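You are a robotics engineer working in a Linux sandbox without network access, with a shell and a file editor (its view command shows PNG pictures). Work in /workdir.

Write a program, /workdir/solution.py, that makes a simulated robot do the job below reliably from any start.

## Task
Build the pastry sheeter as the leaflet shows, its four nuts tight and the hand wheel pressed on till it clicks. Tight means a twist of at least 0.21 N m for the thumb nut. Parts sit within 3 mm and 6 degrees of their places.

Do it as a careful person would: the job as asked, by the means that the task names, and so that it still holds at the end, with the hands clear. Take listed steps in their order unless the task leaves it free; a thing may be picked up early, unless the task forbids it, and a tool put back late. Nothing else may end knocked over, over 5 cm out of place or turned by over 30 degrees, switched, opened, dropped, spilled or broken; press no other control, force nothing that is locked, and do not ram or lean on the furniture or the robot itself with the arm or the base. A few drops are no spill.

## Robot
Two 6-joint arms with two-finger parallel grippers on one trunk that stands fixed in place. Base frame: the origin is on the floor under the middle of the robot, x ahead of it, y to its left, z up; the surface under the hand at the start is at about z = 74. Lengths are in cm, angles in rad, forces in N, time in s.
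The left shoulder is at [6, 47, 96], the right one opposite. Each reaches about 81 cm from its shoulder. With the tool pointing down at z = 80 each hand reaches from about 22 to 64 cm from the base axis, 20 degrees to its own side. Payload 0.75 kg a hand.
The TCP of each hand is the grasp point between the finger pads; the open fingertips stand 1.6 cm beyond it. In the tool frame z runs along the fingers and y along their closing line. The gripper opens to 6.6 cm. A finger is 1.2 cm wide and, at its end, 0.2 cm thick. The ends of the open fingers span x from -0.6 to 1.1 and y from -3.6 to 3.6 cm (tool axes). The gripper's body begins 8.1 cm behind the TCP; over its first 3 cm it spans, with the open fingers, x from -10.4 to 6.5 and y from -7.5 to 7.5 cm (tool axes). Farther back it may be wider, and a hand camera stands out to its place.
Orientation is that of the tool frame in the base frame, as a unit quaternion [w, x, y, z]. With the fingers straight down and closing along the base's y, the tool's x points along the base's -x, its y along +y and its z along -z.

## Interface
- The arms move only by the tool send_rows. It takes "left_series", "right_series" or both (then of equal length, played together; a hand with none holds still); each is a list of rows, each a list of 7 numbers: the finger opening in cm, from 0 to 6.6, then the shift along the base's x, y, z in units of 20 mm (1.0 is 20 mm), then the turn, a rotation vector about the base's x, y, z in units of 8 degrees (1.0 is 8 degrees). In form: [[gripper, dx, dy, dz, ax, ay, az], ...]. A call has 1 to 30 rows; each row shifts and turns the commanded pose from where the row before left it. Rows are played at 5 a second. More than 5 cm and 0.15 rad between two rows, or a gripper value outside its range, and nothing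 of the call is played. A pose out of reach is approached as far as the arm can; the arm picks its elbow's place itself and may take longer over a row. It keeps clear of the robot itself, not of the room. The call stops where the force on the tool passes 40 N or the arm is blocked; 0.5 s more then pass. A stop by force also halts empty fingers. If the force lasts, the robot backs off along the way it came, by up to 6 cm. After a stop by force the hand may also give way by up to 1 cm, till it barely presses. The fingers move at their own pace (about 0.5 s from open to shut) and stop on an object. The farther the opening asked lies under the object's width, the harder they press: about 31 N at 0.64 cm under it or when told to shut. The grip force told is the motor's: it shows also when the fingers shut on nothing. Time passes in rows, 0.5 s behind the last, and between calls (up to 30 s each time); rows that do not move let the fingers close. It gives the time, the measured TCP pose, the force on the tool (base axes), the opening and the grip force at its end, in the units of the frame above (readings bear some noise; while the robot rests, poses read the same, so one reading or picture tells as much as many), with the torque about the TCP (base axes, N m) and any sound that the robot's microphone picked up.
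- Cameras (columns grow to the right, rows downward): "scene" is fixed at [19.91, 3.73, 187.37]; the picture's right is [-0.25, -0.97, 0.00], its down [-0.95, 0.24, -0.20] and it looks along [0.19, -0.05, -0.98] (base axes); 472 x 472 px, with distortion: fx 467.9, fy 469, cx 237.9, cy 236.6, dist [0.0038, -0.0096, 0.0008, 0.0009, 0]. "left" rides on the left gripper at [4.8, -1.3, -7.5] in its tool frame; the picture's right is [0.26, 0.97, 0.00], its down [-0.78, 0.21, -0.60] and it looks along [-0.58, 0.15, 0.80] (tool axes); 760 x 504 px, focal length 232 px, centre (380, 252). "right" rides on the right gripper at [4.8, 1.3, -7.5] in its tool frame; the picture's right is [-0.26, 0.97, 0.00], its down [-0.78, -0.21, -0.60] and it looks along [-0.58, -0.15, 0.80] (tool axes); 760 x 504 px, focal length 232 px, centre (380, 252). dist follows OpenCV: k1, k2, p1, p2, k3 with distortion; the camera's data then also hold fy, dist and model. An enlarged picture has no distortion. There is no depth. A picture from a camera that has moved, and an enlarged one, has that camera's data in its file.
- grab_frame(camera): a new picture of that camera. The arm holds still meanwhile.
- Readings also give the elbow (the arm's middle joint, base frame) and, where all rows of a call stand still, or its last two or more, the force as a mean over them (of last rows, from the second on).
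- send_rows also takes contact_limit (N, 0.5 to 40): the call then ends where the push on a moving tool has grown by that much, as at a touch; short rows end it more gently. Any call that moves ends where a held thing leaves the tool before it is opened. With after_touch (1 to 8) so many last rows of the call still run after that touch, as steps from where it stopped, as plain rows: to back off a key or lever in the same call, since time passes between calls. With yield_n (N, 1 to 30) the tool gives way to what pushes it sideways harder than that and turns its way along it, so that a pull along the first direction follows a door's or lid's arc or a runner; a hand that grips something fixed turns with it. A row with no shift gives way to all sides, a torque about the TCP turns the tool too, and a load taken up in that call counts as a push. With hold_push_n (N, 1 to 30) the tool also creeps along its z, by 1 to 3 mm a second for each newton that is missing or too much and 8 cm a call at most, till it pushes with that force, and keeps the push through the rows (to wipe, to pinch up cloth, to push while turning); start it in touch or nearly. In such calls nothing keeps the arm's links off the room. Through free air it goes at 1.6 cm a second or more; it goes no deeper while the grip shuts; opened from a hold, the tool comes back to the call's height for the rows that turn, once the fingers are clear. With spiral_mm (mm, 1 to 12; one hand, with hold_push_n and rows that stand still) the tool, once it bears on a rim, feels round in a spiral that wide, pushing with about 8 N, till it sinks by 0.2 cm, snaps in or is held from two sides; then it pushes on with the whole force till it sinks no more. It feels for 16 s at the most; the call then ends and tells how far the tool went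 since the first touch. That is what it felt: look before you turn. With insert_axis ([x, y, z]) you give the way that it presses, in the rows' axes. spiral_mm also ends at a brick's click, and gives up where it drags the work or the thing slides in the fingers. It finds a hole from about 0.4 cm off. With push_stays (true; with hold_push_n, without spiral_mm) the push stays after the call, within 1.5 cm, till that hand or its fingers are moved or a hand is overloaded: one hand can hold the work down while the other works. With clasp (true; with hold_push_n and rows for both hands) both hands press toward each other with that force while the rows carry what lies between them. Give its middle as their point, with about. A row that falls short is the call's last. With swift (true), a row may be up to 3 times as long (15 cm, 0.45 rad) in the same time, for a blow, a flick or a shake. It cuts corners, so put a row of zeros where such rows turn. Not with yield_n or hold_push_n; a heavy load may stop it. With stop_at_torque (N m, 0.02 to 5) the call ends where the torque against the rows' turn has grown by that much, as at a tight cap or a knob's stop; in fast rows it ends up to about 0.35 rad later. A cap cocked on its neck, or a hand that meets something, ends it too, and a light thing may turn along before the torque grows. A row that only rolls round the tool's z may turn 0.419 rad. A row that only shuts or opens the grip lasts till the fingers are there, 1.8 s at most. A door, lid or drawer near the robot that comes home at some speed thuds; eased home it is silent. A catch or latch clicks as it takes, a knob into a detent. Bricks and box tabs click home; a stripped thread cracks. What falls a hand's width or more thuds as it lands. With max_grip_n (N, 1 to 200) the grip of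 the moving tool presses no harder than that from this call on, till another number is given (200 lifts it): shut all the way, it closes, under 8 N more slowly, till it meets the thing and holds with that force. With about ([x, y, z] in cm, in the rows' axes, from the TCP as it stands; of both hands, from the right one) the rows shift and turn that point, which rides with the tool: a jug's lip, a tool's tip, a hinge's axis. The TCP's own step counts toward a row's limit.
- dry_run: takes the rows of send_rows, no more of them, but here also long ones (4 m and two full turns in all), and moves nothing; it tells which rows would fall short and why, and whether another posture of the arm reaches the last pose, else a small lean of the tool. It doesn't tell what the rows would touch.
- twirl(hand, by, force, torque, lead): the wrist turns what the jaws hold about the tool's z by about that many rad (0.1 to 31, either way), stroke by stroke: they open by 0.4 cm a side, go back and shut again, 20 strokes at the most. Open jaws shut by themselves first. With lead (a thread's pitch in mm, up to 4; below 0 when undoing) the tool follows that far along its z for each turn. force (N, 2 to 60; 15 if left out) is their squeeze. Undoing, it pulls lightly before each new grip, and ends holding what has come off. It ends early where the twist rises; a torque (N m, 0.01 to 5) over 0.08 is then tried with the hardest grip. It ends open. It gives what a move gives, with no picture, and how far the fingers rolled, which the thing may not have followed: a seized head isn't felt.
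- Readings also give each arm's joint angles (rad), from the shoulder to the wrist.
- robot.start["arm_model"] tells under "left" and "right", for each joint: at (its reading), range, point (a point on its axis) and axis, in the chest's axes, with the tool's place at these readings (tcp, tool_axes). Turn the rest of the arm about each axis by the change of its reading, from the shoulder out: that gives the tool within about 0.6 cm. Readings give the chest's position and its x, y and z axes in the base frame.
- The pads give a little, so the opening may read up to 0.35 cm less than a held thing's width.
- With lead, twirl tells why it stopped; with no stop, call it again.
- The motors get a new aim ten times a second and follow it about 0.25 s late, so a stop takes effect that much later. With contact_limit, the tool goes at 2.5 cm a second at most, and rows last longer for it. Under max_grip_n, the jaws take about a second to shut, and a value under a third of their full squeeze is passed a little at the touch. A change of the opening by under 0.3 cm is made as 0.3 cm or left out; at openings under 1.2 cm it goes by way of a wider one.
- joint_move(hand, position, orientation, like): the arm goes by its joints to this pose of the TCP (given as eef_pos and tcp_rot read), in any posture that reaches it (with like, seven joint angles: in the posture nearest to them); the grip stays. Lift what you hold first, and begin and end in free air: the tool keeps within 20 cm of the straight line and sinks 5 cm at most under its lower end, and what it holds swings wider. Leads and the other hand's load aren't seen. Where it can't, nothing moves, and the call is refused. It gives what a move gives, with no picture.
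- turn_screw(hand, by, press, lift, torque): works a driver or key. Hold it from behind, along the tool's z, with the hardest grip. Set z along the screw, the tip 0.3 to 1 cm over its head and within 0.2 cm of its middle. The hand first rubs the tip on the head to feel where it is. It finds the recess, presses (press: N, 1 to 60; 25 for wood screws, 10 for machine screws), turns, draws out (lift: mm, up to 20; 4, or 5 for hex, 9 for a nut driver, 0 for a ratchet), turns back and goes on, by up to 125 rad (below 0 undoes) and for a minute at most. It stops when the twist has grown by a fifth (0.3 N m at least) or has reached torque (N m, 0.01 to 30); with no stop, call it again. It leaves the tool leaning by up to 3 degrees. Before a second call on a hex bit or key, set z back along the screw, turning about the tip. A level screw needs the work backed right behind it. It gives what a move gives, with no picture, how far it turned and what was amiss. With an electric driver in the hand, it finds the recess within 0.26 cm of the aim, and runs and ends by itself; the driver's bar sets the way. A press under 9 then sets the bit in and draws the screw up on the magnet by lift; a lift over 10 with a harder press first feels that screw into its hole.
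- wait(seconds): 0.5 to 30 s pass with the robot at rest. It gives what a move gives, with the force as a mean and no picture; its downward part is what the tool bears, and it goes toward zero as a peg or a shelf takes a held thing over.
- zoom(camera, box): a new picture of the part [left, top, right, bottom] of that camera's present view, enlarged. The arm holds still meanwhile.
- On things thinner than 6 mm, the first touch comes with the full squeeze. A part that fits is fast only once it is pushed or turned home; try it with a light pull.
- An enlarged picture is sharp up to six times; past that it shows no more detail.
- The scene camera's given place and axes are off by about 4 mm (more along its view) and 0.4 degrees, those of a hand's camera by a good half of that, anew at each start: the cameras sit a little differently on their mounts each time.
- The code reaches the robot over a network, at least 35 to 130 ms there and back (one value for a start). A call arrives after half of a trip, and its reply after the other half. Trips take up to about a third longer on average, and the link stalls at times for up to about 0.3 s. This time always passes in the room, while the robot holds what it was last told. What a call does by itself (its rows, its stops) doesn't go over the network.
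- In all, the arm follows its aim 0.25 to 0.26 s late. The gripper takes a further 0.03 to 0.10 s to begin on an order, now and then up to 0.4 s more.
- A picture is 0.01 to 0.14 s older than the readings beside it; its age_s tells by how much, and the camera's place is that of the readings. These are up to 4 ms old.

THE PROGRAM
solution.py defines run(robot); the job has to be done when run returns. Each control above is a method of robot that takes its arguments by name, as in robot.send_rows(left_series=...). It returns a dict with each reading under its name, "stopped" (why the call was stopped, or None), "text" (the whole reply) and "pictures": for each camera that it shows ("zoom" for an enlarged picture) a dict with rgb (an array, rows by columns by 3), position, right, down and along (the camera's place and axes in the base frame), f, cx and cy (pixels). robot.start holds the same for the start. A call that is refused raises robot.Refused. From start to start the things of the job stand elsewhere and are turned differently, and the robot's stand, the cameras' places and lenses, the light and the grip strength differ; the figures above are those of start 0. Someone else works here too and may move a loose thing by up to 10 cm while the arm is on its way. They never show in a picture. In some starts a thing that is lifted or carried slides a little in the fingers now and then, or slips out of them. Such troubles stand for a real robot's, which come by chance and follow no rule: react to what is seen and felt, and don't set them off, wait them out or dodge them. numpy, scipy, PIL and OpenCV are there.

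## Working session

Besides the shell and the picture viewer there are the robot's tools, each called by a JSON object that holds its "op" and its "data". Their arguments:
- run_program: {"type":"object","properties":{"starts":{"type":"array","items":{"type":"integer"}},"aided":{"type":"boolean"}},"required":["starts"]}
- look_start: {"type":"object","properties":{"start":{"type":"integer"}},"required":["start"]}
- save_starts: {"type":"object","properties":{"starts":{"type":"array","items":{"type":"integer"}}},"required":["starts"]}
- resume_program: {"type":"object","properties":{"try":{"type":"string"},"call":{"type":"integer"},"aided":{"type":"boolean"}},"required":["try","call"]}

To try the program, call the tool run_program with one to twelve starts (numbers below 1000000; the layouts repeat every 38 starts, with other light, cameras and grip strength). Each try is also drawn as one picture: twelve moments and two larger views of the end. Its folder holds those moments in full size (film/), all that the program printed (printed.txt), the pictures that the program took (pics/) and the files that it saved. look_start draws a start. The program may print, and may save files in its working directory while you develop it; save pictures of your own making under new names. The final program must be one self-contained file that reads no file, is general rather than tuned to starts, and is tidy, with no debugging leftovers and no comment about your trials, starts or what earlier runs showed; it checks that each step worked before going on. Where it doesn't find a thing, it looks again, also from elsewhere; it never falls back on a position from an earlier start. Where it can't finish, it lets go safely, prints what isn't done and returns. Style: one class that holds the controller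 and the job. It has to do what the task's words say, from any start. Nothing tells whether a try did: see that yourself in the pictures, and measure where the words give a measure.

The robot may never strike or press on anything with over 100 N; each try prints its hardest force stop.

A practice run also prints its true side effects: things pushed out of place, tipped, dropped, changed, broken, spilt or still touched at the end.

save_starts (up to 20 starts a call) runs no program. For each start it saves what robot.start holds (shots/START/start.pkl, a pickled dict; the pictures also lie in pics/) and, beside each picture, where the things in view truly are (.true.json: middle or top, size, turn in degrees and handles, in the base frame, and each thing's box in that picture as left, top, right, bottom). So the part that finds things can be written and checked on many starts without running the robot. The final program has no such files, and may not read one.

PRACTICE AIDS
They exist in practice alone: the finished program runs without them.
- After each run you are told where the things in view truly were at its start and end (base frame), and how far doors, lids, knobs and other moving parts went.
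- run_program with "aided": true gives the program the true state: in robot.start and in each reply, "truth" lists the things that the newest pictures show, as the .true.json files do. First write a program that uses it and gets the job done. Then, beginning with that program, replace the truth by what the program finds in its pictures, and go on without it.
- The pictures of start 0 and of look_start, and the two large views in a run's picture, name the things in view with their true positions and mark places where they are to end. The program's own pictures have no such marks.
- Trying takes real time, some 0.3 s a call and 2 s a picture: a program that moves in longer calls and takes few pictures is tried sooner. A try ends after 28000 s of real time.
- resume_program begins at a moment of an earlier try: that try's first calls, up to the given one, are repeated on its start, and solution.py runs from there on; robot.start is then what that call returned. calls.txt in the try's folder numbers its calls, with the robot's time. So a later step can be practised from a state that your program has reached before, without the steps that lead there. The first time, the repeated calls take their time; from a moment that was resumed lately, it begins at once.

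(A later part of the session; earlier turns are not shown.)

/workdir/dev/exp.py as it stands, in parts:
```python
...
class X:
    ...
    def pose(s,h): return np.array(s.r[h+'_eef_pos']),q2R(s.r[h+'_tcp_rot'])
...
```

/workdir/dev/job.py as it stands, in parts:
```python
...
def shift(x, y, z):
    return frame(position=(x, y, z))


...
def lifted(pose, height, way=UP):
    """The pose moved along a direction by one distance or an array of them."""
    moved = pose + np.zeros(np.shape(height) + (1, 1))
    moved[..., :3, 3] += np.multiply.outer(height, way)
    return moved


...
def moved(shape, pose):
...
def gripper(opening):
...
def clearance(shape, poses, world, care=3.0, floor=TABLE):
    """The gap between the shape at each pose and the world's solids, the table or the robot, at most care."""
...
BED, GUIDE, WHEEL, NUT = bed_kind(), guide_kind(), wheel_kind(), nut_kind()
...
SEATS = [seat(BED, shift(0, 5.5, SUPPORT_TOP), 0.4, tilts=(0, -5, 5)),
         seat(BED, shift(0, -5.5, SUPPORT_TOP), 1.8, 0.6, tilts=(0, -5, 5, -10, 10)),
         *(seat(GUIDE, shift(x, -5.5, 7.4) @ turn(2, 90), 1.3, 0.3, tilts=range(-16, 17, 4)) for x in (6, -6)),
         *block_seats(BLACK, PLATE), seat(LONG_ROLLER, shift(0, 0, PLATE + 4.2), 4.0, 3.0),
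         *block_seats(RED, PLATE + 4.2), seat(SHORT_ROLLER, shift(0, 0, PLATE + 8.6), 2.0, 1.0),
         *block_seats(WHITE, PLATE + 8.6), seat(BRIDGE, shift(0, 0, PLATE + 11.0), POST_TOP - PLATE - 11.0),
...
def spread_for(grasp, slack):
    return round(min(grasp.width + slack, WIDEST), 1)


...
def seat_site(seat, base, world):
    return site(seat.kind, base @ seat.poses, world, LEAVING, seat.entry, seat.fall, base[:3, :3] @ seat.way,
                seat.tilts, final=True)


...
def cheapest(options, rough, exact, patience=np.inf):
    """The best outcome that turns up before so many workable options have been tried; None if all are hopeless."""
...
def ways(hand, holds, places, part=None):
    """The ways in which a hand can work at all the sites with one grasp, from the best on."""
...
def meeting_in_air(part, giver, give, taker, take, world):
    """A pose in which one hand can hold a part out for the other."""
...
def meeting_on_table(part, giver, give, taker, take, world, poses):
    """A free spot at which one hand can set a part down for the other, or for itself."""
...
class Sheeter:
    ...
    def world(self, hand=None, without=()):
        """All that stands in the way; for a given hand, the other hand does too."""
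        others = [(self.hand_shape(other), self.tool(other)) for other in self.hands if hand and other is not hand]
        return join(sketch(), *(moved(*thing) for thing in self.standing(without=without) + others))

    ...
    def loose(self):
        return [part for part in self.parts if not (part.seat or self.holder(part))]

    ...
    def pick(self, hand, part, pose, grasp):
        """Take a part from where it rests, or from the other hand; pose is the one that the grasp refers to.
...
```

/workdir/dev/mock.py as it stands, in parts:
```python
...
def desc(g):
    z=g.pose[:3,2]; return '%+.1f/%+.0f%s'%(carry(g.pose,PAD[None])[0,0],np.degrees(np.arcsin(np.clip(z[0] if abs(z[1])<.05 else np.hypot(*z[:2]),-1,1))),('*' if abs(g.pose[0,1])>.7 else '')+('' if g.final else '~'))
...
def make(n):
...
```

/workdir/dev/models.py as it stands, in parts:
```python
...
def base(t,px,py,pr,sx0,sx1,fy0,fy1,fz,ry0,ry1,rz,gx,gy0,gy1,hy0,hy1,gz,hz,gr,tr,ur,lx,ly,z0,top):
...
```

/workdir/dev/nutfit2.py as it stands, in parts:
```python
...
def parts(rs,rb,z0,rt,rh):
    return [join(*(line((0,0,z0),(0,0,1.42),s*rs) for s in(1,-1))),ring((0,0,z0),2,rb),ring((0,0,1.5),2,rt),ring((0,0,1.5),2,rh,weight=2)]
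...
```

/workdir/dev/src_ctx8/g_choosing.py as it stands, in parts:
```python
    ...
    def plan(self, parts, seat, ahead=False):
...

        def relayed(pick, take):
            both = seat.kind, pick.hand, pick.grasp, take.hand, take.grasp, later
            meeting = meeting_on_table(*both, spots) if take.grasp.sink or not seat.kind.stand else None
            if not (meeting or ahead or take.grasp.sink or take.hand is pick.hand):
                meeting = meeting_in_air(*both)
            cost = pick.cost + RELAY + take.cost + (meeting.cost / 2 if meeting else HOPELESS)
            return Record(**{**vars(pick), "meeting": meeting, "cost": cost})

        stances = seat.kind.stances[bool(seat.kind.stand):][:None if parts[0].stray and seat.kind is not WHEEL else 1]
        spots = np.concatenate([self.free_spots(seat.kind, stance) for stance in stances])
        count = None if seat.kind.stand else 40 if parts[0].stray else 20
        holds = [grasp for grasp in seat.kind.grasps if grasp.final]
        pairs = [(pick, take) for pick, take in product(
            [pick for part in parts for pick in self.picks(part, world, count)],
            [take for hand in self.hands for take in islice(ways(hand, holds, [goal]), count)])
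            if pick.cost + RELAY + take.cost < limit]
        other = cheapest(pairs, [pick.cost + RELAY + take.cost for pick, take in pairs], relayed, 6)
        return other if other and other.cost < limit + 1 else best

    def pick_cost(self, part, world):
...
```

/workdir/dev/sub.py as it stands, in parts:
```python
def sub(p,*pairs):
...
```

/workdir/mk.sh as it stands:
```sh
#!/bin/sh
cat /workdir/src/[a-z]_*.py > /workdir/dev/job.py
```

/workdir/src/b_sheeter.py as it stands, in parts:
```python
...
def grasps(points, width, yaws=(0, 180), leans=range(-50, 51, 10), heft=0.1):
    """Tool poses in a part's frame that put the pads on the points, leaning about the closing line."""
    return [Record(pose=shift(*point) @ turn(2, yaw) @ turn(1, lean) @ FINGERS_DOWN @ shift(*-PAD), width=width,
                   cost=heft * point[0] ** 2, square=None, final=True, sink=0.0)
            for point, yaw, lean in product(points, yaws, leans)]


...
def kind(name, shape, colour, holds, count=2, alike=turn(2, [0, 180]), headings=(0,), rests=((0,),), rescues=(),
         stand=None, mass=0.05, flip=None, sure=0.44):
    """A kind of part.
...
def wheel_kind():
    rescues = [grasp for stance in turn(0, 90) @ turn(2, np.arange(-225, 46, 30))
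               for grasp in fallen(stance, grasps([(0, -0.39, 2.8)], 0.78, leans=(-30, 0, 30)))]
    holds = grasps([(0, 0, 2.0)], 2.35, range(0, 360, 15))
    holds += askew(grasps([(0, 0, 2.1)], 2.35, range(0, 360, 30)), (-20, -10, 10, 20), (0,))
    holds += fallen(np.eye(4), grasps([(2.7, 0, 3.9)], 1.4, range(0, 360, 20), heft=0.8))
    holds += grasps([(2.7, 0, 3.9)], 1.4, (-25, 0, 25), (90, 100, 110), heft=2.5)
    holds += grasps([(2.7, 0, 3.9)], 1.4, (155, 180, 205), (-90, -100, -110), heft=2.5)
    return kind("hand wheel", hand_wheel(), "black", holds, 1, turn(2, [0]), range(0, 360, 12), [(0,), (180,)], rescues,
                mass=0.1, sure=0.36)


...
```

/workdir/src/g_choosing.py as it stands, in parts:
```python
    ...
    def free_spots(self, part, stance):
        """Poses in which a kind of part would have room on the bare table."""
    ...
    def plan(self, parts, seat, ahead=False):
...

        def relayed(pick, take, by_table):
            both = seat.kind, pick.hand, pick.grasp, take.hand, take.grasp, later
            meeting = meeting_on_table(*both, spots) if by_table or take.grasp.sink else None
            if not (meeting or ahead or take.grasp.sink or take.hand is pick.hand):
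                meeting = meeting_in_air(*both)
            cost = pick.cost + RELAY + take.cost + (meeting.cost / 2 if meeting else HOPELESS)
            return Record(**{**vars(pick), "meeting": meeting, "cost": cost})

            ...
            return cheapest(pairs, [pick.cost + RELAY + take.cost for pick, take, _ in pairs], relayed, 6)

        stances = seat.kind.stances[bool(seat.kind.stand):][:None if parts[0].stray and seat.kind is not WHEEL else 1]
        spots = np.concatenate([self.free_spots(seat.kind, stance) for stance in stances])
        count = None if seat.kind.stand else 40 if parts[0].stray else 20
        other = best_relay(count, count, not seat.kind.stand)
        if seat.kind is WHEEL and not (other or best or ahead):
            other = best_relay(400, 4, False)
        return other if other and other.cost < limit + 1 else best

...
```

```bash
cd /workdir && cat src/e_motion.py
```

```text
class Sheeter:
    """The controller of both arms and the job that they do."""

    def __init__(self, robot):
        self.robot, self.reading = robot, robot.start
        self.hands = [self.new_hand(side) for side in SHOULDER]
        self.base, self.parts, self.stands = None, [], []
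        self.bare = self.scenery = np.zeros(GROUND.shape[:2], bool)
        self.scene_error, self.misses, self.lost, self.knocked = np.eye(4), [], {}, False
        self.lenses = {camera: Record(focal=picture["f"], centre=np.array([picture["cx"], picture["cy"]]),
                                      size=np.array(picture["rgb"].shape[1::-1]))
                       for camera, picture in robot.start["pictures"].items()}

    def new_hand(self, side):
        hand = Record(side=side, offsets=np.zeros(6), skew=np.eye(4), opening=WIDEST, far_edge=FAR_EDGE,
                      floor=np.full(GROUND.shape[:2], TABLE), strength=FULL_MOMENT, way_out=UP, part=None, grasp=None,
                      sightings=[], stops=0)
        hand.aim = self.joints(hand)
        hand.mount = inverse(tool_at(side, hand.aim)) @ camera_pose(self.reading["pictures"][side])
        return hand

    # ------------------------------------------------------------ moving

    def joints(self, hand):
        """The joint angles, made finer by the other readings."""
        side, reading = hand.side, self.reading
        rough = np.delete(reading[side + "_joint angles"], 2) * JOINT_SIGNS[side]
        trials = rough + 1e-5 * np.eye(7, 6, -1)
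        elbow, _, tool = arm_frames(side, trials)
        rotation = Rotation.from_quat(np.roll(reading[side + "_tcp_rot"], -1)).as_matrix()
        misfit = np.c_[(tool[:, :3, 3] - reading[side + "_eef_pos"]) / 0.012,
                       (elbow[:, :3, 3] - reading[side + "_elbow"]) / 0.015,
                       (tool[:, :3, :3] - rotation).reshape(7, 9) / 0.0012, (trials - rough) / 0.0008]
        return rough - np.linalg.lstsq((misfit[1:] - misfit[0]).T / 1e-5, misfit[0], rcond=None)[0]

    def tool(self, hand):
        """Where the tool truly is."""
        return tool_at(hand.side, self.joints(hand) + hand.offsets)

    def posture(self, hand, tool, limit=FULL_STRETCH + 0.4):
        return joints_for(hand.side, tool, limit)[0] - hand.offsets

    def width(self, hand):
        return self.reading[hand.side + "_grip_width"]

    def send(self, hand, aims, **options):
        """Command the joint angles, one row each.  A stop raises RuntimeError."""
        for first in range(0, len(aims), 30):
            batch = np.array([hand.aim, *aims[first:first + 30]])
            tools = tool_at(hand.side, batch)
            steps = [step_between(a, b) for a, b in zip(tools, tools[1:])]
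            rows = [np.r_[hand.opening, step[3:] / 2, np.degrees(step[:3]) / 8].tolist() for step in steps]
            self.reading = self.robot.send_rows(**{hand.side + "_series": rows}, **options)
            hand.aim = batch[-1]
            hand.stops = hand.stops + 1 if re.search("force|blocked", self.reading["stopped"] or "") else 0
            self.knocked |= hand.stops > 0
            short = re.search(r"short by ([\d.]+) cm and ([\d.]+) rad", self.reading["text"])
            if self.reading["stopped"] or short and float(short[1]) + 8 * float(short[2]) > 0.5:
                hand.aim = self.joints(hand)
                raise RuntimeError(self.reading["stopped"] or f"the {hand.side} arm fell short")

    def seek(self, hand, way, force=6):
        """Press against the way out and feel round in a spiral until the held part sinks."""
        self.reading = self.robot.send_rows(**{hand.side + "_series": [[hand.opening, 0, 0, 0, 0, 0, 0]] * 2},
                                            hold_push_n=force, spiral_mm=4, insert_axis=(-way).tolist())
        hand.aim = self.joints(hand)

    def set_jaws(self, hand, opening, force=200):
        if opening != hand.opening:
            hand.opening = float(min(opening, WIDEST))
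            self.send(hand, [hand.aim] * 2, max_grip_n=force)

    def follow(self, hand, postures, pace=4.0, learn=False, **options):
        """Go through the postures at pace cm a row, leading each joint's command by its friction."""
        here, aims = self.joints(hand), [hand.aim]
        for goal in postures:
            sense = np.sign(goal - here) * (np.abs(goal - here) * JOINT_LEVERS > 0.025)
            here = np.where(sense, goal, here)
            middle, half = joint_play(here, hand.part.kind.mass if hand.part else 0.0)
            fine = np.linspace(aims[-1], here + middle + sense * half, 41)
            tools = tool_at(hand.side, fine)
            change = np.abs(fine[1] - fine[0])
            effort = np.maximum.reduce([
                length(np.diff(tools[:, :3, 3], axis=0), axis=1) / pace,
                length(np.diff(tools[:, :3, :3], axis=0), axis=(1, 2)) / np.sqrt(2) / min(0.14, pace / 8),
                change[1:3].max() / np.interp(fine[1:, 2], (0.6, 1.0, 1.4), (0.02, 0.05, 0.15)),
                np.full(40, change.max() / 0.2 + 1e-9)])
            spent = np.r_[0, np.cumsum(effort)]
            shares = np.interp(np.linspace(0, spent[-1], int(spent[-1]) + 2)[1:], spent, np.linspace(0, 1, 41))
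            aims += list(fine[0] + np.outer(shares, fine[-1] - fine[0]))
        self.send(hand, aims[1:] + [aims[-1]], **options)
        if learn:
            hand.aim = hand.aim - 0.6 * np.clip(here - self.joints(hand), -0.5 / JOINT_LEVERS, 0.5 / JOINT_LEVERS)

    def slide(self, hand, goal, pace=1.0, learn=False, **options):
        """Move the tool in a straight line."""
        start = self.tool(hand)
        step = step_between(start, goal)
        count = int(max(length(step[3:]) / pace, length(step[:3]) / 0.1)) + 1
        tools = np.array([nudged(start, step * k / count) for k in range(1, count + 1)])
        self.follow(hand, self.posture(hand, tools), pace * 2.5, learn, **options)

    def settle(self, hand, goal, tolerance=0.08, way=UP):
        """Slide to a pose in free air and correct until the readings agree, across the way above all."""
        for _ in range(5):
            error = step_between(self.tool(hand), goal)
            if max(length(np.cross(error[3:], way)), length(error[3:]) / 2.5, 8 * length(error[:3])) < tolerance:
                break
            self.slide(hand, goal, 0.8, learn=True)

    def standing(self, stands=True, without=()):
        """Shapes and poses of all that is known to stand on the table."""
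        things = [(part.kind.shape, part.pose) for part in self.parts
                  if not self.holder(part) and all(part is not other for other in without)]
        return things + self.stands * stands + ([] if self.base is None else [(BASE.shape, self.base)])

    def world(self, hand=None, without=()):
        """All that stands in the way; for a given hand, the other hand does too."""
        others = [(self.hand_shape(other), self.tool(other)) for other in self.hands if hand and other is not hand]
        return join(sketch(), *(moved(*thing) for thing in self.standing(without=without) + others))

    def holder(self, part):
        return next((hand for hand in self.hands if hand.part is part), None)

    def held_pose(self, hand):
        return self.tool(hand) @ inverse(hand.grasp.pose)

    def hand_shape(self, hand):
        shape = gripper(round(max(hand.opening, self.width(hand)), 1))
        return join(shape, moved(hand.part.kind.shape, inverse(hand.grasp.pose))) if hand.part else shape

    def travel(self, hand, goal, margin=2.0):
        """Go to a tool pose by the lowest way that keeps clear of everything: up, across, and down.

        A hand that is hemmed in first draws back, along its fingers or towards its shoulder.
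        """
        start, shape, world = self.tool(hand), self.hand_shape(hand), self.world(hand)
        ends = clearance(shape, np.array([start, goal]), world, margin)

        def gap(postures):
            tools = tool_at(hand.side, postures + hand.offsets)
            return min(clearance(shape, tools[k:k + 6], world, margin).min() for k in range(0, len(tools), 6))

        def climb(tool, level, back=np.zeros(3)):
            rise = max(level - tool[2, 3] - back[2], 0)
            tools = lifted(tool, np.linspace(0, 1, int(length(back) / 2.5) + 1), back)
            tools = np.r_[tools[:-1], lifted(tools[-1], np.linspace(0, rise, int(np.ceil(rise / 3)) + 1))]
            return self.posture(hand, tools, max(58.0, joints_for(hand.side, tool)[1]))

        best, home = Record(spare=-np.inf), (SHOULDER[hand.side] - start[:3, 3]) * (0.15, 0.15, 0)
        for back, level in product((np.zeros(3), -7 * start[:3, 2], home), (0, 84, 88, 92, 96, 100, 105, 112)):
            up, down = climb(start, level, back), climb(goal, level)
            across = np.linspace(up[-1], down[-1], int((np.abs(up[-1] - down[-1]) * JOINT_LEVERS).sum() / 2.5) + 2)
            spare = min(gap(across) - 0.9 * margin, gap(up) - 0.7 * ends[0] + 0.3, gap(down) - 0.7 * ends[1] + 0.3)
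            if spare > best.spare + 0.05:
                best = Record(spare=spare, legs=(up[1:], across[-1:], down[-2::-1]))
            if spare >= 0 or level == 112 and best.spare > -0.4 * margin:
                break
        if best.spare < 0.2 - 0.9 * margin:
            raise RuntimeError(f"the {hand.side} arm has no clear way")
        for leg in best.legs:
            if len(leg):
                self.follow(hand, leg, 3.5 if hand.part else 4.5)

    def parking(self, hand):
        inward = -np.sign(SHOULDER[hand.side][1])
        return shift(*SHOULDER[hand.side]) @ turn(2, 80 * inward) @ shift(24, 0, 5) @ FINGERS_DOWN

    def park(self, hand):
        """Fold the arm over the robot's own platform, out of the way and out of the picture."""
        if apart(self.tool(hand), self.parking(hand))[0] > 6:
            self.travel(hand, self.parking(hand), 3.0)

    def take_command(self, hand, lowest):
        """Send a hand in free air to a pose near its own, so that its commanded pose is known."""
        tool = self.tool(hand)
        aim = self.posture(hand, lifted(tool, max(lowest - tool[2, 3], 0.5)), 57.0)
        tool = tool_at(hand.side, aim)
        quaternion = np.roll(Rotation.from_matrix(tool[:3, :3]).as_quat(), 1)
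        try:
            self.reading = self.robot.joint_move(hand=hand.side, position=tool[:3, 3].tolist(),
                                                 orientation=quaternion.tolist())
            hand.aim = aim
        except self.robot.Refused:
            print(f"the {hand.side} arm stays where it is")

    def wake(self):
        for hand in self.hands:
            self.take_command(hand, 103.0)
        for hand in self.hands:
            self.park(hand)
```

```bash
cd /workdir && cat dev/mock.py && cat dev/lay.py && grep -n "PAD\b" src/a_geometry.py | head -3 && sed -n '/^def gripper/,/^def /p' src/a_geometry.py && sed -n '/^def moments/,$p' src/a_geometry.py | head -60
```

```text
from tplan import *
import job
job.joint_play=lambda *a:(np.zeros(6),np.zeros(6))
def nm(k): return k.name[:2]+k.name.split()[-1][:2]
def desc(g):
    z=g.pose[:3,2]; return '%+.1f/%+.0f%s'%(carry(g.pose,PAD[None])[0,0],np.degrees(np.arcsin(np.clip(z[0] if abs(z[1])<.05 else np.hypot(*z[:2]),-1,1))),('*' if abs(g.pose[0,1])>.7 else '')+('' if g.final else '~'))
class Mock(Sheeter):
    def joints(s,h): return h.aim.copy()
    def width(s,h): return h.grasp.width if h.part else h.opening
    def send(s,h,aims,**k):
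        A=np.array(aims); d=joints_for(h.side,tool_at(h.side,A))[1]; s.dmax=max(s.dmax,d.max()); s.calls+=(len(A)+29)//30; s.rows+=len(A)
        if (A<JOINT_LIMITS[0]-.25).any() or (A>JOINT_LIMITS[1]+.12).any(): s.out.append('LIM%s'%np.flatnonzero(((A<JOINT_LIMITS[0]-.25)|(A>JOINT_LIMITS[1]+.12)).any(0)))
        h.aim=A[-1]
    def seek(s,h,way,force=6): s.reading={'text':'heard: snap'}
    def grips(s,*a): return True
    def sight(s,h,part,span): part.unsure=False
    def feel(s,h):
        g=h.grasp
        if g.square is not None and SQUARE: h.grasp=Record(**{**vars(g),'pose':g.square})
        h.grasp.cost=0.0; h.part.pose=s.tool(h)@inverse(h.grasp.pose)
    def sight_base(s,*a): return Record(pose=s.base,score=1,seen=200)
    def check_seated(s,*a): pass
    def survey(s):
        for h in s.hands: s.park(h)
    def search(s,k): pass
    def lose(s,part,why): raise RuntimeError(why+" (%.0f,%.0f)"%tuple(part.pose[:2,3]))
    def take_command(s,*a): pass
    def pick(s,h,part,pose,g):
        s.out.append('%s%s%s'%('>A' if s.holder(part) else '',h.side[0],desc(g))); super().pick(h,part,pose,g)
    def set_down(s,h,spot,*a,**k): s.out.append('>T(%.0f,%.0f%s)'%(*spot.pose[:2,3],'' if spot.pose[2,2]>.9 else ' r%.0f'%np.degrees(np.arccos(spot.pose[2,2])))); super().set_down(h,spot,*a,**k)
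    def nudge(s,part):
        a=part.pose[:2,3]; super().nudge(part); s.out.append('NUDGE(%.0f,%.0f)+(%.0f,%.0f)'%(*a,*(part.pose[:2,3]-a))); part.doubt=0.0; s.cost=max(s.cost,40)
    def line_up(s,h,seat):
        t,f=super().line_up(h,seat); z=(t@inverse(h.grasp.pose))[:3,2]@(s.base@seat.pose)[:3,2]
        if z<.999 and (seat.kind is BED or seat.kind is GUIDE): s.out.append('tilt%.0f'%np.degrees(np.arccos(z)))
        return t,f
    def plan(s,*a,**k):
        p=super().plan(*a,**k)
        if p: s.cost=max(s.cost,p.cost); VERB and s.out.append('[%.0f]'%p.cost)
        return p
    def tighten(s,nut):
        foot=shift(*nut.pose[:2,3],TABLE+THREAD_FOOT); world=join(*(moved(sh,T) for sh,T in s.standing() if T is not nut.pose))
        st=max((best_stroke(h,foot,world) for h in s.hands),key=lambda x:x.worth)
        if not st.worth: raise RuntimeError('no stroke')
        lean=np.degrees(np.arccos(-st.grasp[2,2]))
        if lean>15 or st.arc<1: s.out.append('STROKE%.0f/%.1f'%(lean,st.arc)); s.cost=max(s.cost,15)
        nut.fast=True
SQUARE=True; import os; VERB=os.environ.get('VERB')
def make(n):
    S=load(n%100); rng=np.random.default_rng(n); S.__class__=Mock
    for h in S.hands:
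        h.offsets=np.radians(rng.normal(size=6)*(.4,.4,.4,2.3,2.3,2.3))*(n>=100); h.aim=S.posture(h,S.parking(h))
    for p in S.parts: p.fast=False; p.relays=0; p.stray=False
    small=[p for p in S.parts if p.kind.stand is None and p.kind is not BRIDGE]
    kinds=[k for k in (NUT,WHEEL,GUIDE,BLACK,RED,WHITE) for _ in range(k.count-sum(p.kind is k for p in S.parts))]
    if n>=100:
        for i in rng.choice(len(small),4,replace=False): S.forget(small[i]); kinds.append(small[i].kind)
    for k in kinds:
        P=S.free_spots(k,np.eye(4)); d=np.min([length((P[:,:3,3]-x)[:,:2],axis=1) for x in SHOULDER.values()],0)
        P=P[(d<69)&(P[:,0,3]>25)&(P[:,1,3]<S.base[1,3]+20)&(P[:,1,3]>S.base[1,3]-45)]
        S.parts.append(Record(kind=k,pose=P[rng.integers(len(P))]@turn(2,rng.uniform(-5,5)),seat=None,doubt=0.0,unsure=False,stray=False,fast=False,relays=0))
    S.calls=S.rows=0; return S
def step(S,name,f,*a):
    S.out=[]; S.cost=0; S.dmax=0; t=time.time(); ok=True
    try: f(*a)
    except RuntimeError as e:
        S.out.append('FAIL '+str(e)[:40]); ok=False
        for h in S.hands: h.part=h.grasp=None; h.aim=S.posture(h,S.parking(h))
    t=time.time()-t
    if not ok or '@' in name or S.cost>SHOW or S.dmax>59.3 or t>15 or any(x.startswith('LIM') for x in S.out): S.lines.append('%s c%.0f %s%s%s'%(name,S.cost,' '.join(S.out[:9]+S.out[9:][-1:]),' d%.1f'%S.dmax if S.dmax>58.9 else '',' %.0fs'%t if t>8 else ''))
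    return ok
import os
FALL=float(os.environ.get('FALL',0)); SHOW=float(os.environ.get('SHOW',18))
def simulate(n):
    rng=np.random.default_rng(n+7); S=make(n); S.lines=[]; t0=time.time(); good=step(S,'ahead',S.fetch_ahead)
    for i,seat in enumerate(SEATS):
        tag=''
        if FALL and rng.random()<FALL:
            p=next(p for p in S.loose() if p.kind is seat.kind); St=p.kind.stances[len(p.kind.stances)>1:]; st=St[rng.integers(len(St))]
            o=p.pose[:2,3]; S.forget(p); P=S.free_spots(p.kind,st); S.parts.append(p); P=P[np.argsort(length(P[:,:2,3]-o-rng.normal(size=2)*4,axis=1))[:60]]
            p.pose=P[rng.integers(len(P))]; p.stray=p.unsure=True
            if p.kind is WHEEL: p.pose=resting_poses(WHEEL,p.pose[:3,3],0,height_map(sketch()))[30+rng.integers(30)]
            tag='@r%.0f(%.0f,%.0f)'%(np.degrees(np.arccos(st[2,2])),*p.pose[:2,3])
        if not step(S,'%d%s'%(i,nm(seat.kind))+tag,S.complete,seat):
            good=False; p=S.part_on(seat) or next(p for p in S.parts if p.kind is seat.kind and not p.seat); p.seat=seat; p.pose=S.base@seat.pose
    import resource; return '%d %s %.0fs %dM (%.0f,%.0f)%.0f: %s'%(n,'ok' if good else 'BAD',time.time()-t0,resource.getrusage(0).ru_maxrss//1024,*S.base[:2,3],np.degrees(np.arctan2(*S.base[1::-1,0])),' | '.join(S.lines))
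if __name__=='__main__':
    from multiprocessing import Pool
    cv2.setNumThreads(1)
    ns=[n for a in sys.argv[1:] for n in (range(int(a.split('-')[0]),int(a.split('-')[-1])+1))]
    with Pool(2) as P:
        for l in P.imap(simulate,ns): print(l,flush=True)
from tplan import *
for n in range(38):
    S=load(n); w=[p for p in S.parts if p.kind is WHEEL]
    tr=json.load(open(f'/workdir/shots/{n}/pics/000_scene.true.json'))['things']
    tw=[t['centre'][:2] for t in tr if 'wheel' in t['name']]
    far=max((min(length((p.pose[:3,3]-x)[:2]) for x in SHOULDER.values()),p.kind.name.split()[-1]) for p in S.parts)
    print(n,'(%.0f,%.0f)%.0f'%(*S.base[:2,3],np.degrees(np.arctan2(*S.base[1::-1,0]))),'w',w[0].pose[:2,3].round() if w else None,'T' if tw else '', 'r%.1f'%min(length((w[0].pose[:3,3]-x)[:2]) for x in SHOULDER.values()) if w else '','far %.1f %s'%far,'edge %.0f'%S.hands[0].far_edge)
98:PAD = np.array([0.25, 0.0, 0.9])
def gripper(opening):
    half = opening / 2
    pieces = [slab((-2.8, 2.5), (-7.6, 7.6), (-10.3, -7.4)), slab((4.0, 6.4), (-2.4, 2.4), (-9.2, -6.9)),
              slab((-7.5, 2.0), (-2.0, 2.0), (-14.0, -11.0)), slab((-3.5, 3.5), (-3.5, 3.5), (-23.0, -14.0)),
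              solid(*(np.array([(-10.5, y, -9.4), (-6.0, y, -11.0), (-7.5, y, -14.0), (-11.4, y, -12.3)])
                      for y in (-2.3, 2.3)))]
    for sign in (1, -1):
        root = sign * (half + 0.35), sign * (half + 2.75)
        tip = rectangle((-0.4, 0.9), (sign * half, sign * (half + 0.22)), 1.6)
        pieces += [solid(tip, rectangle((-2.4, 2.6), root, -4.0)), slab((-2.8, 2.8), root, (-7.4, -4.0))]
    return join(*pieces)


def filled(shape):
def moments(joints, load):
    """How hard the arm's weight and a load bear on the shoulder and the elbow, as their sag in mrad."""
    q = np.moveaxis(joints, -1, 0)
    elbow = UPPER_ARM[0] * np.cos(q[1]) + UPPER_ARM[2] * np.sin(q[1])
    forearm = FOREARM * np.sin(q[1] + q[2])
    hand = HAND_LENGTH * (np.sin(q[1] + q[2]) * np.cos(q[4]) + np.cos(q[1] + q[2]) * np.sin(q[4]) * np.cos(q[3]))
    return (0.30 * elbow + 0.25 * (elbow + forearm) + (0.09 + 0.5 * load) * (elbow + forearm + hand),
            0.14 * forearm + (0.05 + 0.5 * load) * (forearm + hand))


def joint_play(joints, load):
    """Middle and half width of the band in which a joint's command may lie without moving it."""
    on_shoulder, on_elbow = moments(joints, load)
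    middle = np.array([0, -on_shoulder, -on_elbow, 0, 0, 0])
    half = np.array([2.8, 8 + 0.5 * abs(on_shoulder), 4.5 + 0.6 * abs(on_elbow), 3.5, 4.5, 2.5])
    return middle / 1000, half / 1000


# ---------------------------------------------------------------- shapes

def sketch(**fields):
    """A shape: visible edges (points, tangents, radii, weights) and convex solids (planes, corners, dots)."""
    empty = dict(points=(0, 3), tangents=(0, 3), radii=(0,), weights=(0,),
                 planes=(0, 10, 4), bounds=(0, 4), corners=(0, 3), dots=(0, 3))
    return Record(**{name: np.asarray(fields.get(name, np.zeros(size)), float) for name, size in empty.items()})


def join(*shapes):
    return Record(**{name: np.concatenate([vars(s)[name] for s in shapes]) for name in vars(sketch())})


def moved(shape, pose):
    rotation = pose[:3, :3].T
    normals = shape.planes[..., :3] @ rotation
    offsets = shape.planes[..., 3:] - normals @ pose[:3, 3:]
    return sketch(points=carry(pose, shape.points), tangents=shape.tangents @ rotation, radii=shape.radii,
                  weights=shape.weights, planes=np.concatenate([normals, offsets], -1),
                  bounds=np.c_[carry(pose, shape.bounds[:, :3]), shape.bounds[:, 3]],
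                  corners=carry(pose, shape.corners), dots=carry(pose, shape.dots))


def line(a, b, radius=0.0, weight=1.0):
    """A straight edge; with a radius, one outline of the cylinder round it."""
    a, b = np.asarray(a, float), np.asarray(b, float)
    size = length(b - a)
    count = int(size / (0.2 + size / 100)) + 1
    return sketch(points=a + np.outer((np.arange(count) + 0.5) / count, b - a), radii=[radius] * count,
                  tangents=[(b - a) / size] * count, weights=[weight] * count)


def ring(centre, axis, radius, arc=(0, 360), weight=1.0):
    count = int(max(18, radius * 30) * (arc[1] - arc[0]) / 360)
    turns = turn(axis, arc[0] + (np.arange(count) + 0.5) / count * (arc[1] - arc[0]))
    return sketch(points=centre + radius * turns[:, :3, (axis + 1) % 3], tangents=turns[:, :3, (axis + 2) % 3],
                  radii=[0] * count, weights=[weight] * count)


def solid(first, second):
    """The convex body between two polygons with the same number of corners."""
    corners = np.r_[first, second].astype(float)
```

```bash
cd /workdir/dev && export OMP_NUM_THREADS=1 OPENBLAS_NUM_THREADS=1 && ../mk.sh && cat > tw2.py <<'E'
from mock import *
for n in (9,23,29):
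    S=make(n)
    for seat in SEATS[:-1]:
        p=next(p for p in S.loose() if p.kind is seat.kind); p.seat=seat; p.pose=S.base@seat.pose
    w=S.loose()[0]; seat=SEATS[-1]
    print(n,S.base[:2,3],np.degrees(np.arctan2(*S.base[1::-1,0])),'wheel',w.pose[:3,3])
    goal=seat_site(seat,S.base,S.world(without=[w])); world=S.world()
    holds=[g for g in WHEEL.grasps if g.final]
    takes=[t for h in S.hands for t in islice(ways(h,holds,[goal]),4)]
    picks=S.picks(w,world,400)
    print(' picks',{h.side:(sum(p.hand is h for p in picks),min([p.cost for p in picks if p.hand is h]+[99])) for h in S.hands})
    for t in takes:
        T=t.pose@t.grasp.pose
        print(' take',t.hand.side,desc(t.grasp),'%.1f'%t.cost,'z',T[:3,2].round(2),'x',T[:3,0].round(2),'at',T[:3,3].round(1),'handle dir',t.pose[:3,0].round(2))
        out=[]
        for p in picks:
            if p.hand is t.hand: continue
            aloft=shift(0,0,200); holding=moved(gripper(spread_for(p.grasp,1.2)),aloft@p.grasp.pose)
            gap=min(clearance(gripper(spread_for(t.grasp,1.2)),lifted(aloft@t.grasp.pose@shift(0,0,-c),g,p.grasp.pose[:3,2])[None],holding,2.0)[0] for c,g in ((0, 0), (2.5, 0), (5, 0), (0, 2.5), (0, 5)))
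            m=meeting_in_air(WHEEL,p.hand,p.grasp,t.hand,t.grasp,world) if gap>=1 else None
            out.append((round(gap,2),round(p.cost,1),m and round(m.cost,1)))
        print('    ',sorted(out,key=lambda o:-o[0])[:6])
E
python tw2.py
```

```text
9 [ 51.5 -15. ] -3.0000000000000004 wheel [ 56.7244951  -47.32186404  74.        ]
 picks {'left': (0, 99), 'right': (227, np.float64(0.66876220703125))}
23 [46.7 12.6] -7.0 wheel [ 57.56051597 -15.67598849  74.        ]
 picks {'left': (0, 99), 'right': (131, np.float64(2.1698717740001383))}
 take left +2.7/-70 29.9 z [ 0.24 -0.85 -0.47] x [0.97 0.18 0.17] at [61.1 13.8 81.2] handle dir [0.11 0.86 0.5 ]
     [(np.float64(0.48), np.float64(15.8), None), (np.float64(0.39), np.float64(6.5), None), (np.float64(0.32), np.float64(4.2), None), (np.float64(0.21), np.float64(6.7), None), (np.float64(0.21), np.float64(8.1), None), (np.float64(0.21), np.float64(16.6), None)]
 take left +2.7/+70 32.4 z [ 0.25 -0.76 -0.6 ] x [-0.96 -0.15 -0.22] at [61.6 14.1 80.8] handle dir [0.12 0.96 0.26]
     [(np.float64(0.31), np.float64(21.4), None), (np.float64(0.25), np.float64(7.5), None), (np.float64(0.25), np.float64(15.8), None), (np.float64(0.25), np.float64(16.6), None), (np.float64(0.15), np.float64(6.5), None), (np.float64(0.15), np.float64(7.5), None)]
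 take left +2.7/+70 34.5 z [ 0.25 -0.81 -0.54] x [-0.97 -0.16 -0.2 ] at [61.5 12.9 82.4] handle dir [0.06 0.5  0.87]
     [(np.float64(0.68), np.float64(15.8), None), (np.float64(0.31), np.float64(6.7), None), (np.float64(0.31), np.float64(8.1), None), (np.float64(0.25), np.float64(10.8), None), (np.float64(0.19), np.float64(6.5), None), (np.float64(0.18), np.float64(4.2), None)]
29 [43.2  6. ] -1.0 wheel [ 56.76117131 -19.34578993  74.        ]
 picks {'left': (0, 99), 'right': (180, np.float64(2.0149091141655555))}
 take left +2.7/+80 25.8 z [ 0.16 -0.57 -0.81] x [0.99 0.08 0.14] at [57.5  8.6 81.5] handle dir [0.02 0.87 0.5 ]
     [(np.float64(0.87), np.float64(59.4), None), (np.float64(0.65), np.float64(13.6), None), (np.float64(0.57), np.float64(7.6), None), (np.float64(0.57), np.float64(12.9), None), (np.float64(0.56), np.float64(9.0), None), (np.float64(0.54), np.float64(8.4), None)]
 take left +2.7/-80 26.7 z [ 0.16 -0.86 -0.49] x [0.99 0.13 0.09] at [57.5  8.8 81.3] handle dir [0.02 0.87 0.5 ]
     [(np.float64(0.88), np.float64(9.0), None), (np.float64(0.79), np.float64(8.4), None), (np.float64(0.54), np.float64(5.8), None), (np.float64(0.44), np.float64(8.9), None), (np.float64(0.4), np.float64(8.0), None), (np.float64(0.39), np.float64(5.7), None)]
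 take left +2.7/+70 26.7 z [ 0.33 -0.73 -0.6 ] x [-0.94 -0.25 -0.22] at [57.9  9.1 80.8] handle dir [0.02 0.97 0.26]
     [(np.float64(0.82), np.float64(59.4), None), (np.float64(0.58), np.float64(13.6), None), (np.float64(0.57), np.float64(7.6), None), (np.float64(0.54), np.float64(9.0), None), (np.float64(0.51), np.float64(5.8), None), (np.float64(0.49), np.float64(8.4), None)]
 take left +2.7/+70 28.7 z [ 0.33 -0.78 -0.54] x [-0.94 -0.26 -0.2 ] at [57.9  7.9 82.4] handle dir [0.01 0.5  0.87]
     [(np.float64(0.73), np.float64(5.8), None), (np.float64(0.71), np.float64(8.4), None), (np.float64(0.71), np.float64(9.0), None), (np.float64(0.68), np.float64(5.7), None), (np.float64(0.57), np.float64(9.0), None), (np.float64(0.45), np.float64(7.2), None)]
```

```bash
cd /workdir && for r in runs/038_start1 runs/038_start10 $(ls -d runs/03[3-7]_*); do if grep -q "plan hand wheel" $r/log.txt 2>/dev/null && grep -q "HEARD.*\(snap\|click\)" $r/log.txt; then echo == $r; grep -B7 -A3 "HEARD.*\(snap\|click\)" $r/log.txt | cut -c1-130 | tail -9; fi; done | head -90; grep -n "HAND_LENGTH\|FULL_STRETCH\|JOINT_LIMITS =" src/a_geometry.py | head -5
```

```text
== runs/038_start1
    1368 settle 1 mm[-0.5 -0.1 -1.2] deg[-0.2 -0.1  0.2]
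    1369 slide [ 1.3 -1.4  1.3] F[-13.  -4.   6.] d40.4
    1370 SEEK [5.8 1.7 7.4] [-1.4  0.1  0.2]
    1371 SEEK [-9.4  3.6 -6.6] [ 1.   1.2 -1.9]
   STOP 1372 send_rows stopped in row 2 (right hand): it sank and bears again, or is held from two sides; the commanded pos
   HEARD 1372 heard: snap
    1372 SEEK [ 2.  16.  -2.3] [-0.1 -1.6  1.9]
    1373 slide [-0.6  0.7  0.7] F[  7.   4. -14.] d40.4
    1374 feel hand whee sc 0.50 n 193 mm[-0.6 -0.4  1.1] deg[ 0.2  1.3 -4.9]
== runs/038_start10
    1476 settle 1 mm[-0.1  0.4 -1. ] deg[-0.   0.1  0. ]
    1477 slide [ 2.1 -3.3  1.1] F[-13. -10.   8.] d43.6
   STOP 1478 send_rows stopped in row 2 (right hand): it sank and bears again, or is held from two sides; the commanded pos
    1478 SEEK [ 0.8 17.9 -0.1] [0.1 0.9 0. ]
   STOP 1479 send_rows stopped in row 2 (right hand): it sank and bears again, or is held from two sides; the commanded pos
   HEARD 1479 heard: snap
    1479 SEEK [-0.3  1.6  1.5] [-2.7  2.  -1.1]
    1480 slide [0.1 1.2 0.5] F[ 14.   5. -16.] d44.3
    1481 feel hand whee sc 0.56 n 173 mm[-0.5  0.5  0.1] deg[1.  2.2 0.3]
== runs/036_start7
    1384 settle 2 mm[-0.2  0.7  0. ] deg[0.  0.2 0.2]
    1385 slide [1.5 3.3 0. ] F[-17.   9.   7.] d44.0
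   STOP 1386 send_rows stopped in row 2 (left hand): it sank and bears again, or is held from two sides; the commanded pose
    1386 SEEK [-1.5 -9.5 -1.5] [0.3 1.5 1.5]
   STOP 1387 send_rows stopped in row 2 (left hand): it sank and bears again, or is held from two sides; the commanded pose
   HEARD 1387 heard: snap
    1387 SEEK [ -1.8 -13.3   2. ] [1.5 0.1 2.3]
    1388 slide [-0.3 -1.9  1.4] F[ 18.  -8. -20.] d43.6
    1389 feel hand whee sc 0.52 n 171 mm[-0.9 -0.2  1.1] deg[ 0.4  2.7 -0.3]
== runs/037_start16
    1104 feel hand whee sc 0.42 n 173 mm[-11.9   0.    3.6] deg[-0.2 35.1 -0.2]
    1105 slide [ 1.  -0.3  0.4] F[  8.   4. -10.] d46.7
    1108 settle 3 mm[0.3 0.2 0.1] deg[-0.  -0.1  0.2]
    1109 slide [ 1.  -1.4  0.4] F[-16. -11.   6.] d47.2
   STOP 1110 send_rows stopped in row 2 (right hand): it sank and bears again, or is held from two sides; the commanded pos
   HEARD 1110 heard: snap
    1110 SEEK [ 0.1 25.2 -2.2] [-0.8  0.6 -1.4]
    1111 slide [-0.8  1.6  0.8] F[ 15.  10. -18.] d48.1
    1112 feel hand whee sc 0.42 n 164 mm[2.4 0.2 3.3] deg[ 1.2 -1.5  0.9]
92:UPPER_ARM, FOREARM, HAND_LENGTH = (5.955, 0.0, 30.0), 30.0, 19.98
93:JOINT_LIMITS = np.array([[-2.0, -1.2, 0.5, -2.6, 0.3, -2.95], [2.0, 1.2, 2.9, 2.6, 2.1, 2.95]])
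96:FULL_STRETCH, FULL_MOMENT = 59.2, 37.5
107:    return elbow, wrist, wrist @ spin(2, q[5]) @ shift(0, 0, HAND_LENGTH)
114:def joints_for(side, tool, limit=FULL_STRETCH + 0.4):
```

```bash
cd /workdir && cp -r src dev/src_ctx9 && cd dev && cat > e.py <<'E'
from sub import sub
sub('b_sheeter.py',('''    holds += grasps([(2.7, 0, 3.9)], 1.4, (-25, 0, 25), (90, 100, 110), heft=2.5)
    holds += grasps([(2.7, 0, 3.9)], 1.4, (155, 180, 205), (-90, -100, -110), heft=2.5)
''',''))
sub('g_choosing.py',(('        def relayed(pick','        return other if other'),'''        def relayed(pick, take):
            both = seat.kind, pick.hand, pick.grasp, take.hand, take.grasp, later
            meeting = meeting_on_table(*both, spots) if take.grasp.sink or not seat.kind.stand else None
            if not (meeting or ahead or take.grasp.sink or take.hand is pick.hand):
                meeting = meeting_in_air(*both)
            cost = pick.cost + RELAY + take.cost + (meeting.cost / 2 if meeting else HOPELESS)
            return Record(**{**vars(pick), "meeting": meeting, "cost": cost})

        holds = [grasp for grasp in seat.kind.grasps if grasp.final]
        count = None if seat.kind.stand else 40 if parts[0].stray else 20
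        takes = [take for hand in self.hands for take in islice(ways(hand, holds, [goal]), count)]
        if not (takes or best or ahead):
            raise RuntimeError(f"no arm reaches the place of the {seat.kind.name}")
        stances = seat.kind.stances[bool(seat.kind.stand):][:None if parts[0].stray and seat.kind is not WHEEL else 1]
        spots = np.concatenate([self.free_spots(seat.kind, stance) for stance in stances])
        pairs = [(pick, take) for part in parts for pick in self.picks(part, world, count)
                 for take in takes if pick.cost + RELAY + take.cost < limit]
        other = cheapest(pairs, [pick.cost + RELAY + take.cost for pick, take in pairs], relayed, 6)
'''))
E
python e.py; cat sub.py; sed -n '/    def plan(/,/    def pick_cost/p' ../src/g_choosing.py | tail -12
```

```text
def sub(p,*pairs):
    p='/workdir/src/'+p if '/' not in p else p
    s=open(p).read()
    for a,b in pairs:
        if isinstance(a,tuple):
            i=s.index(a[0]); j=s.index(a[1],i) if a[1] else len(s); s=s[:i]+b+s[j:]
        else:
            assert a in s,(p,a); s=s.replace(a,b)
    open(p,'w').write(s)
        count = None if seat.kind.stand else 40 if parts[0].stray else 20
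        takes = [take for hand in self.hands for take in islice(ways(hand, holds, [goal]), count)]
        if not (takes or best or ahead):
            raise RuntimeError(f"no arm reaches the place of the {seat.kind.name}")
        stances = seat.kind.stances[bool(seat.kind.stand):][:None if parts[0].stray and seat.kind is not WHEEL else 1]
        spots = np.concatenate([self.free_spots(seat.kind, stance) for stance in stances])
        pairs = [(pick, take) for part in parts for pick in self.picks(part, world, count)
                 for take in takes if pick.cost + RELAY + take.cost < limit]
        other = cheapest(pairs, [pick.cost + RELAY + take.cost for pick, take in pairs], relayed, 6)
        return other if other and other.cost < limit + 1 else best

    def pick_cost(self, part, world):
```

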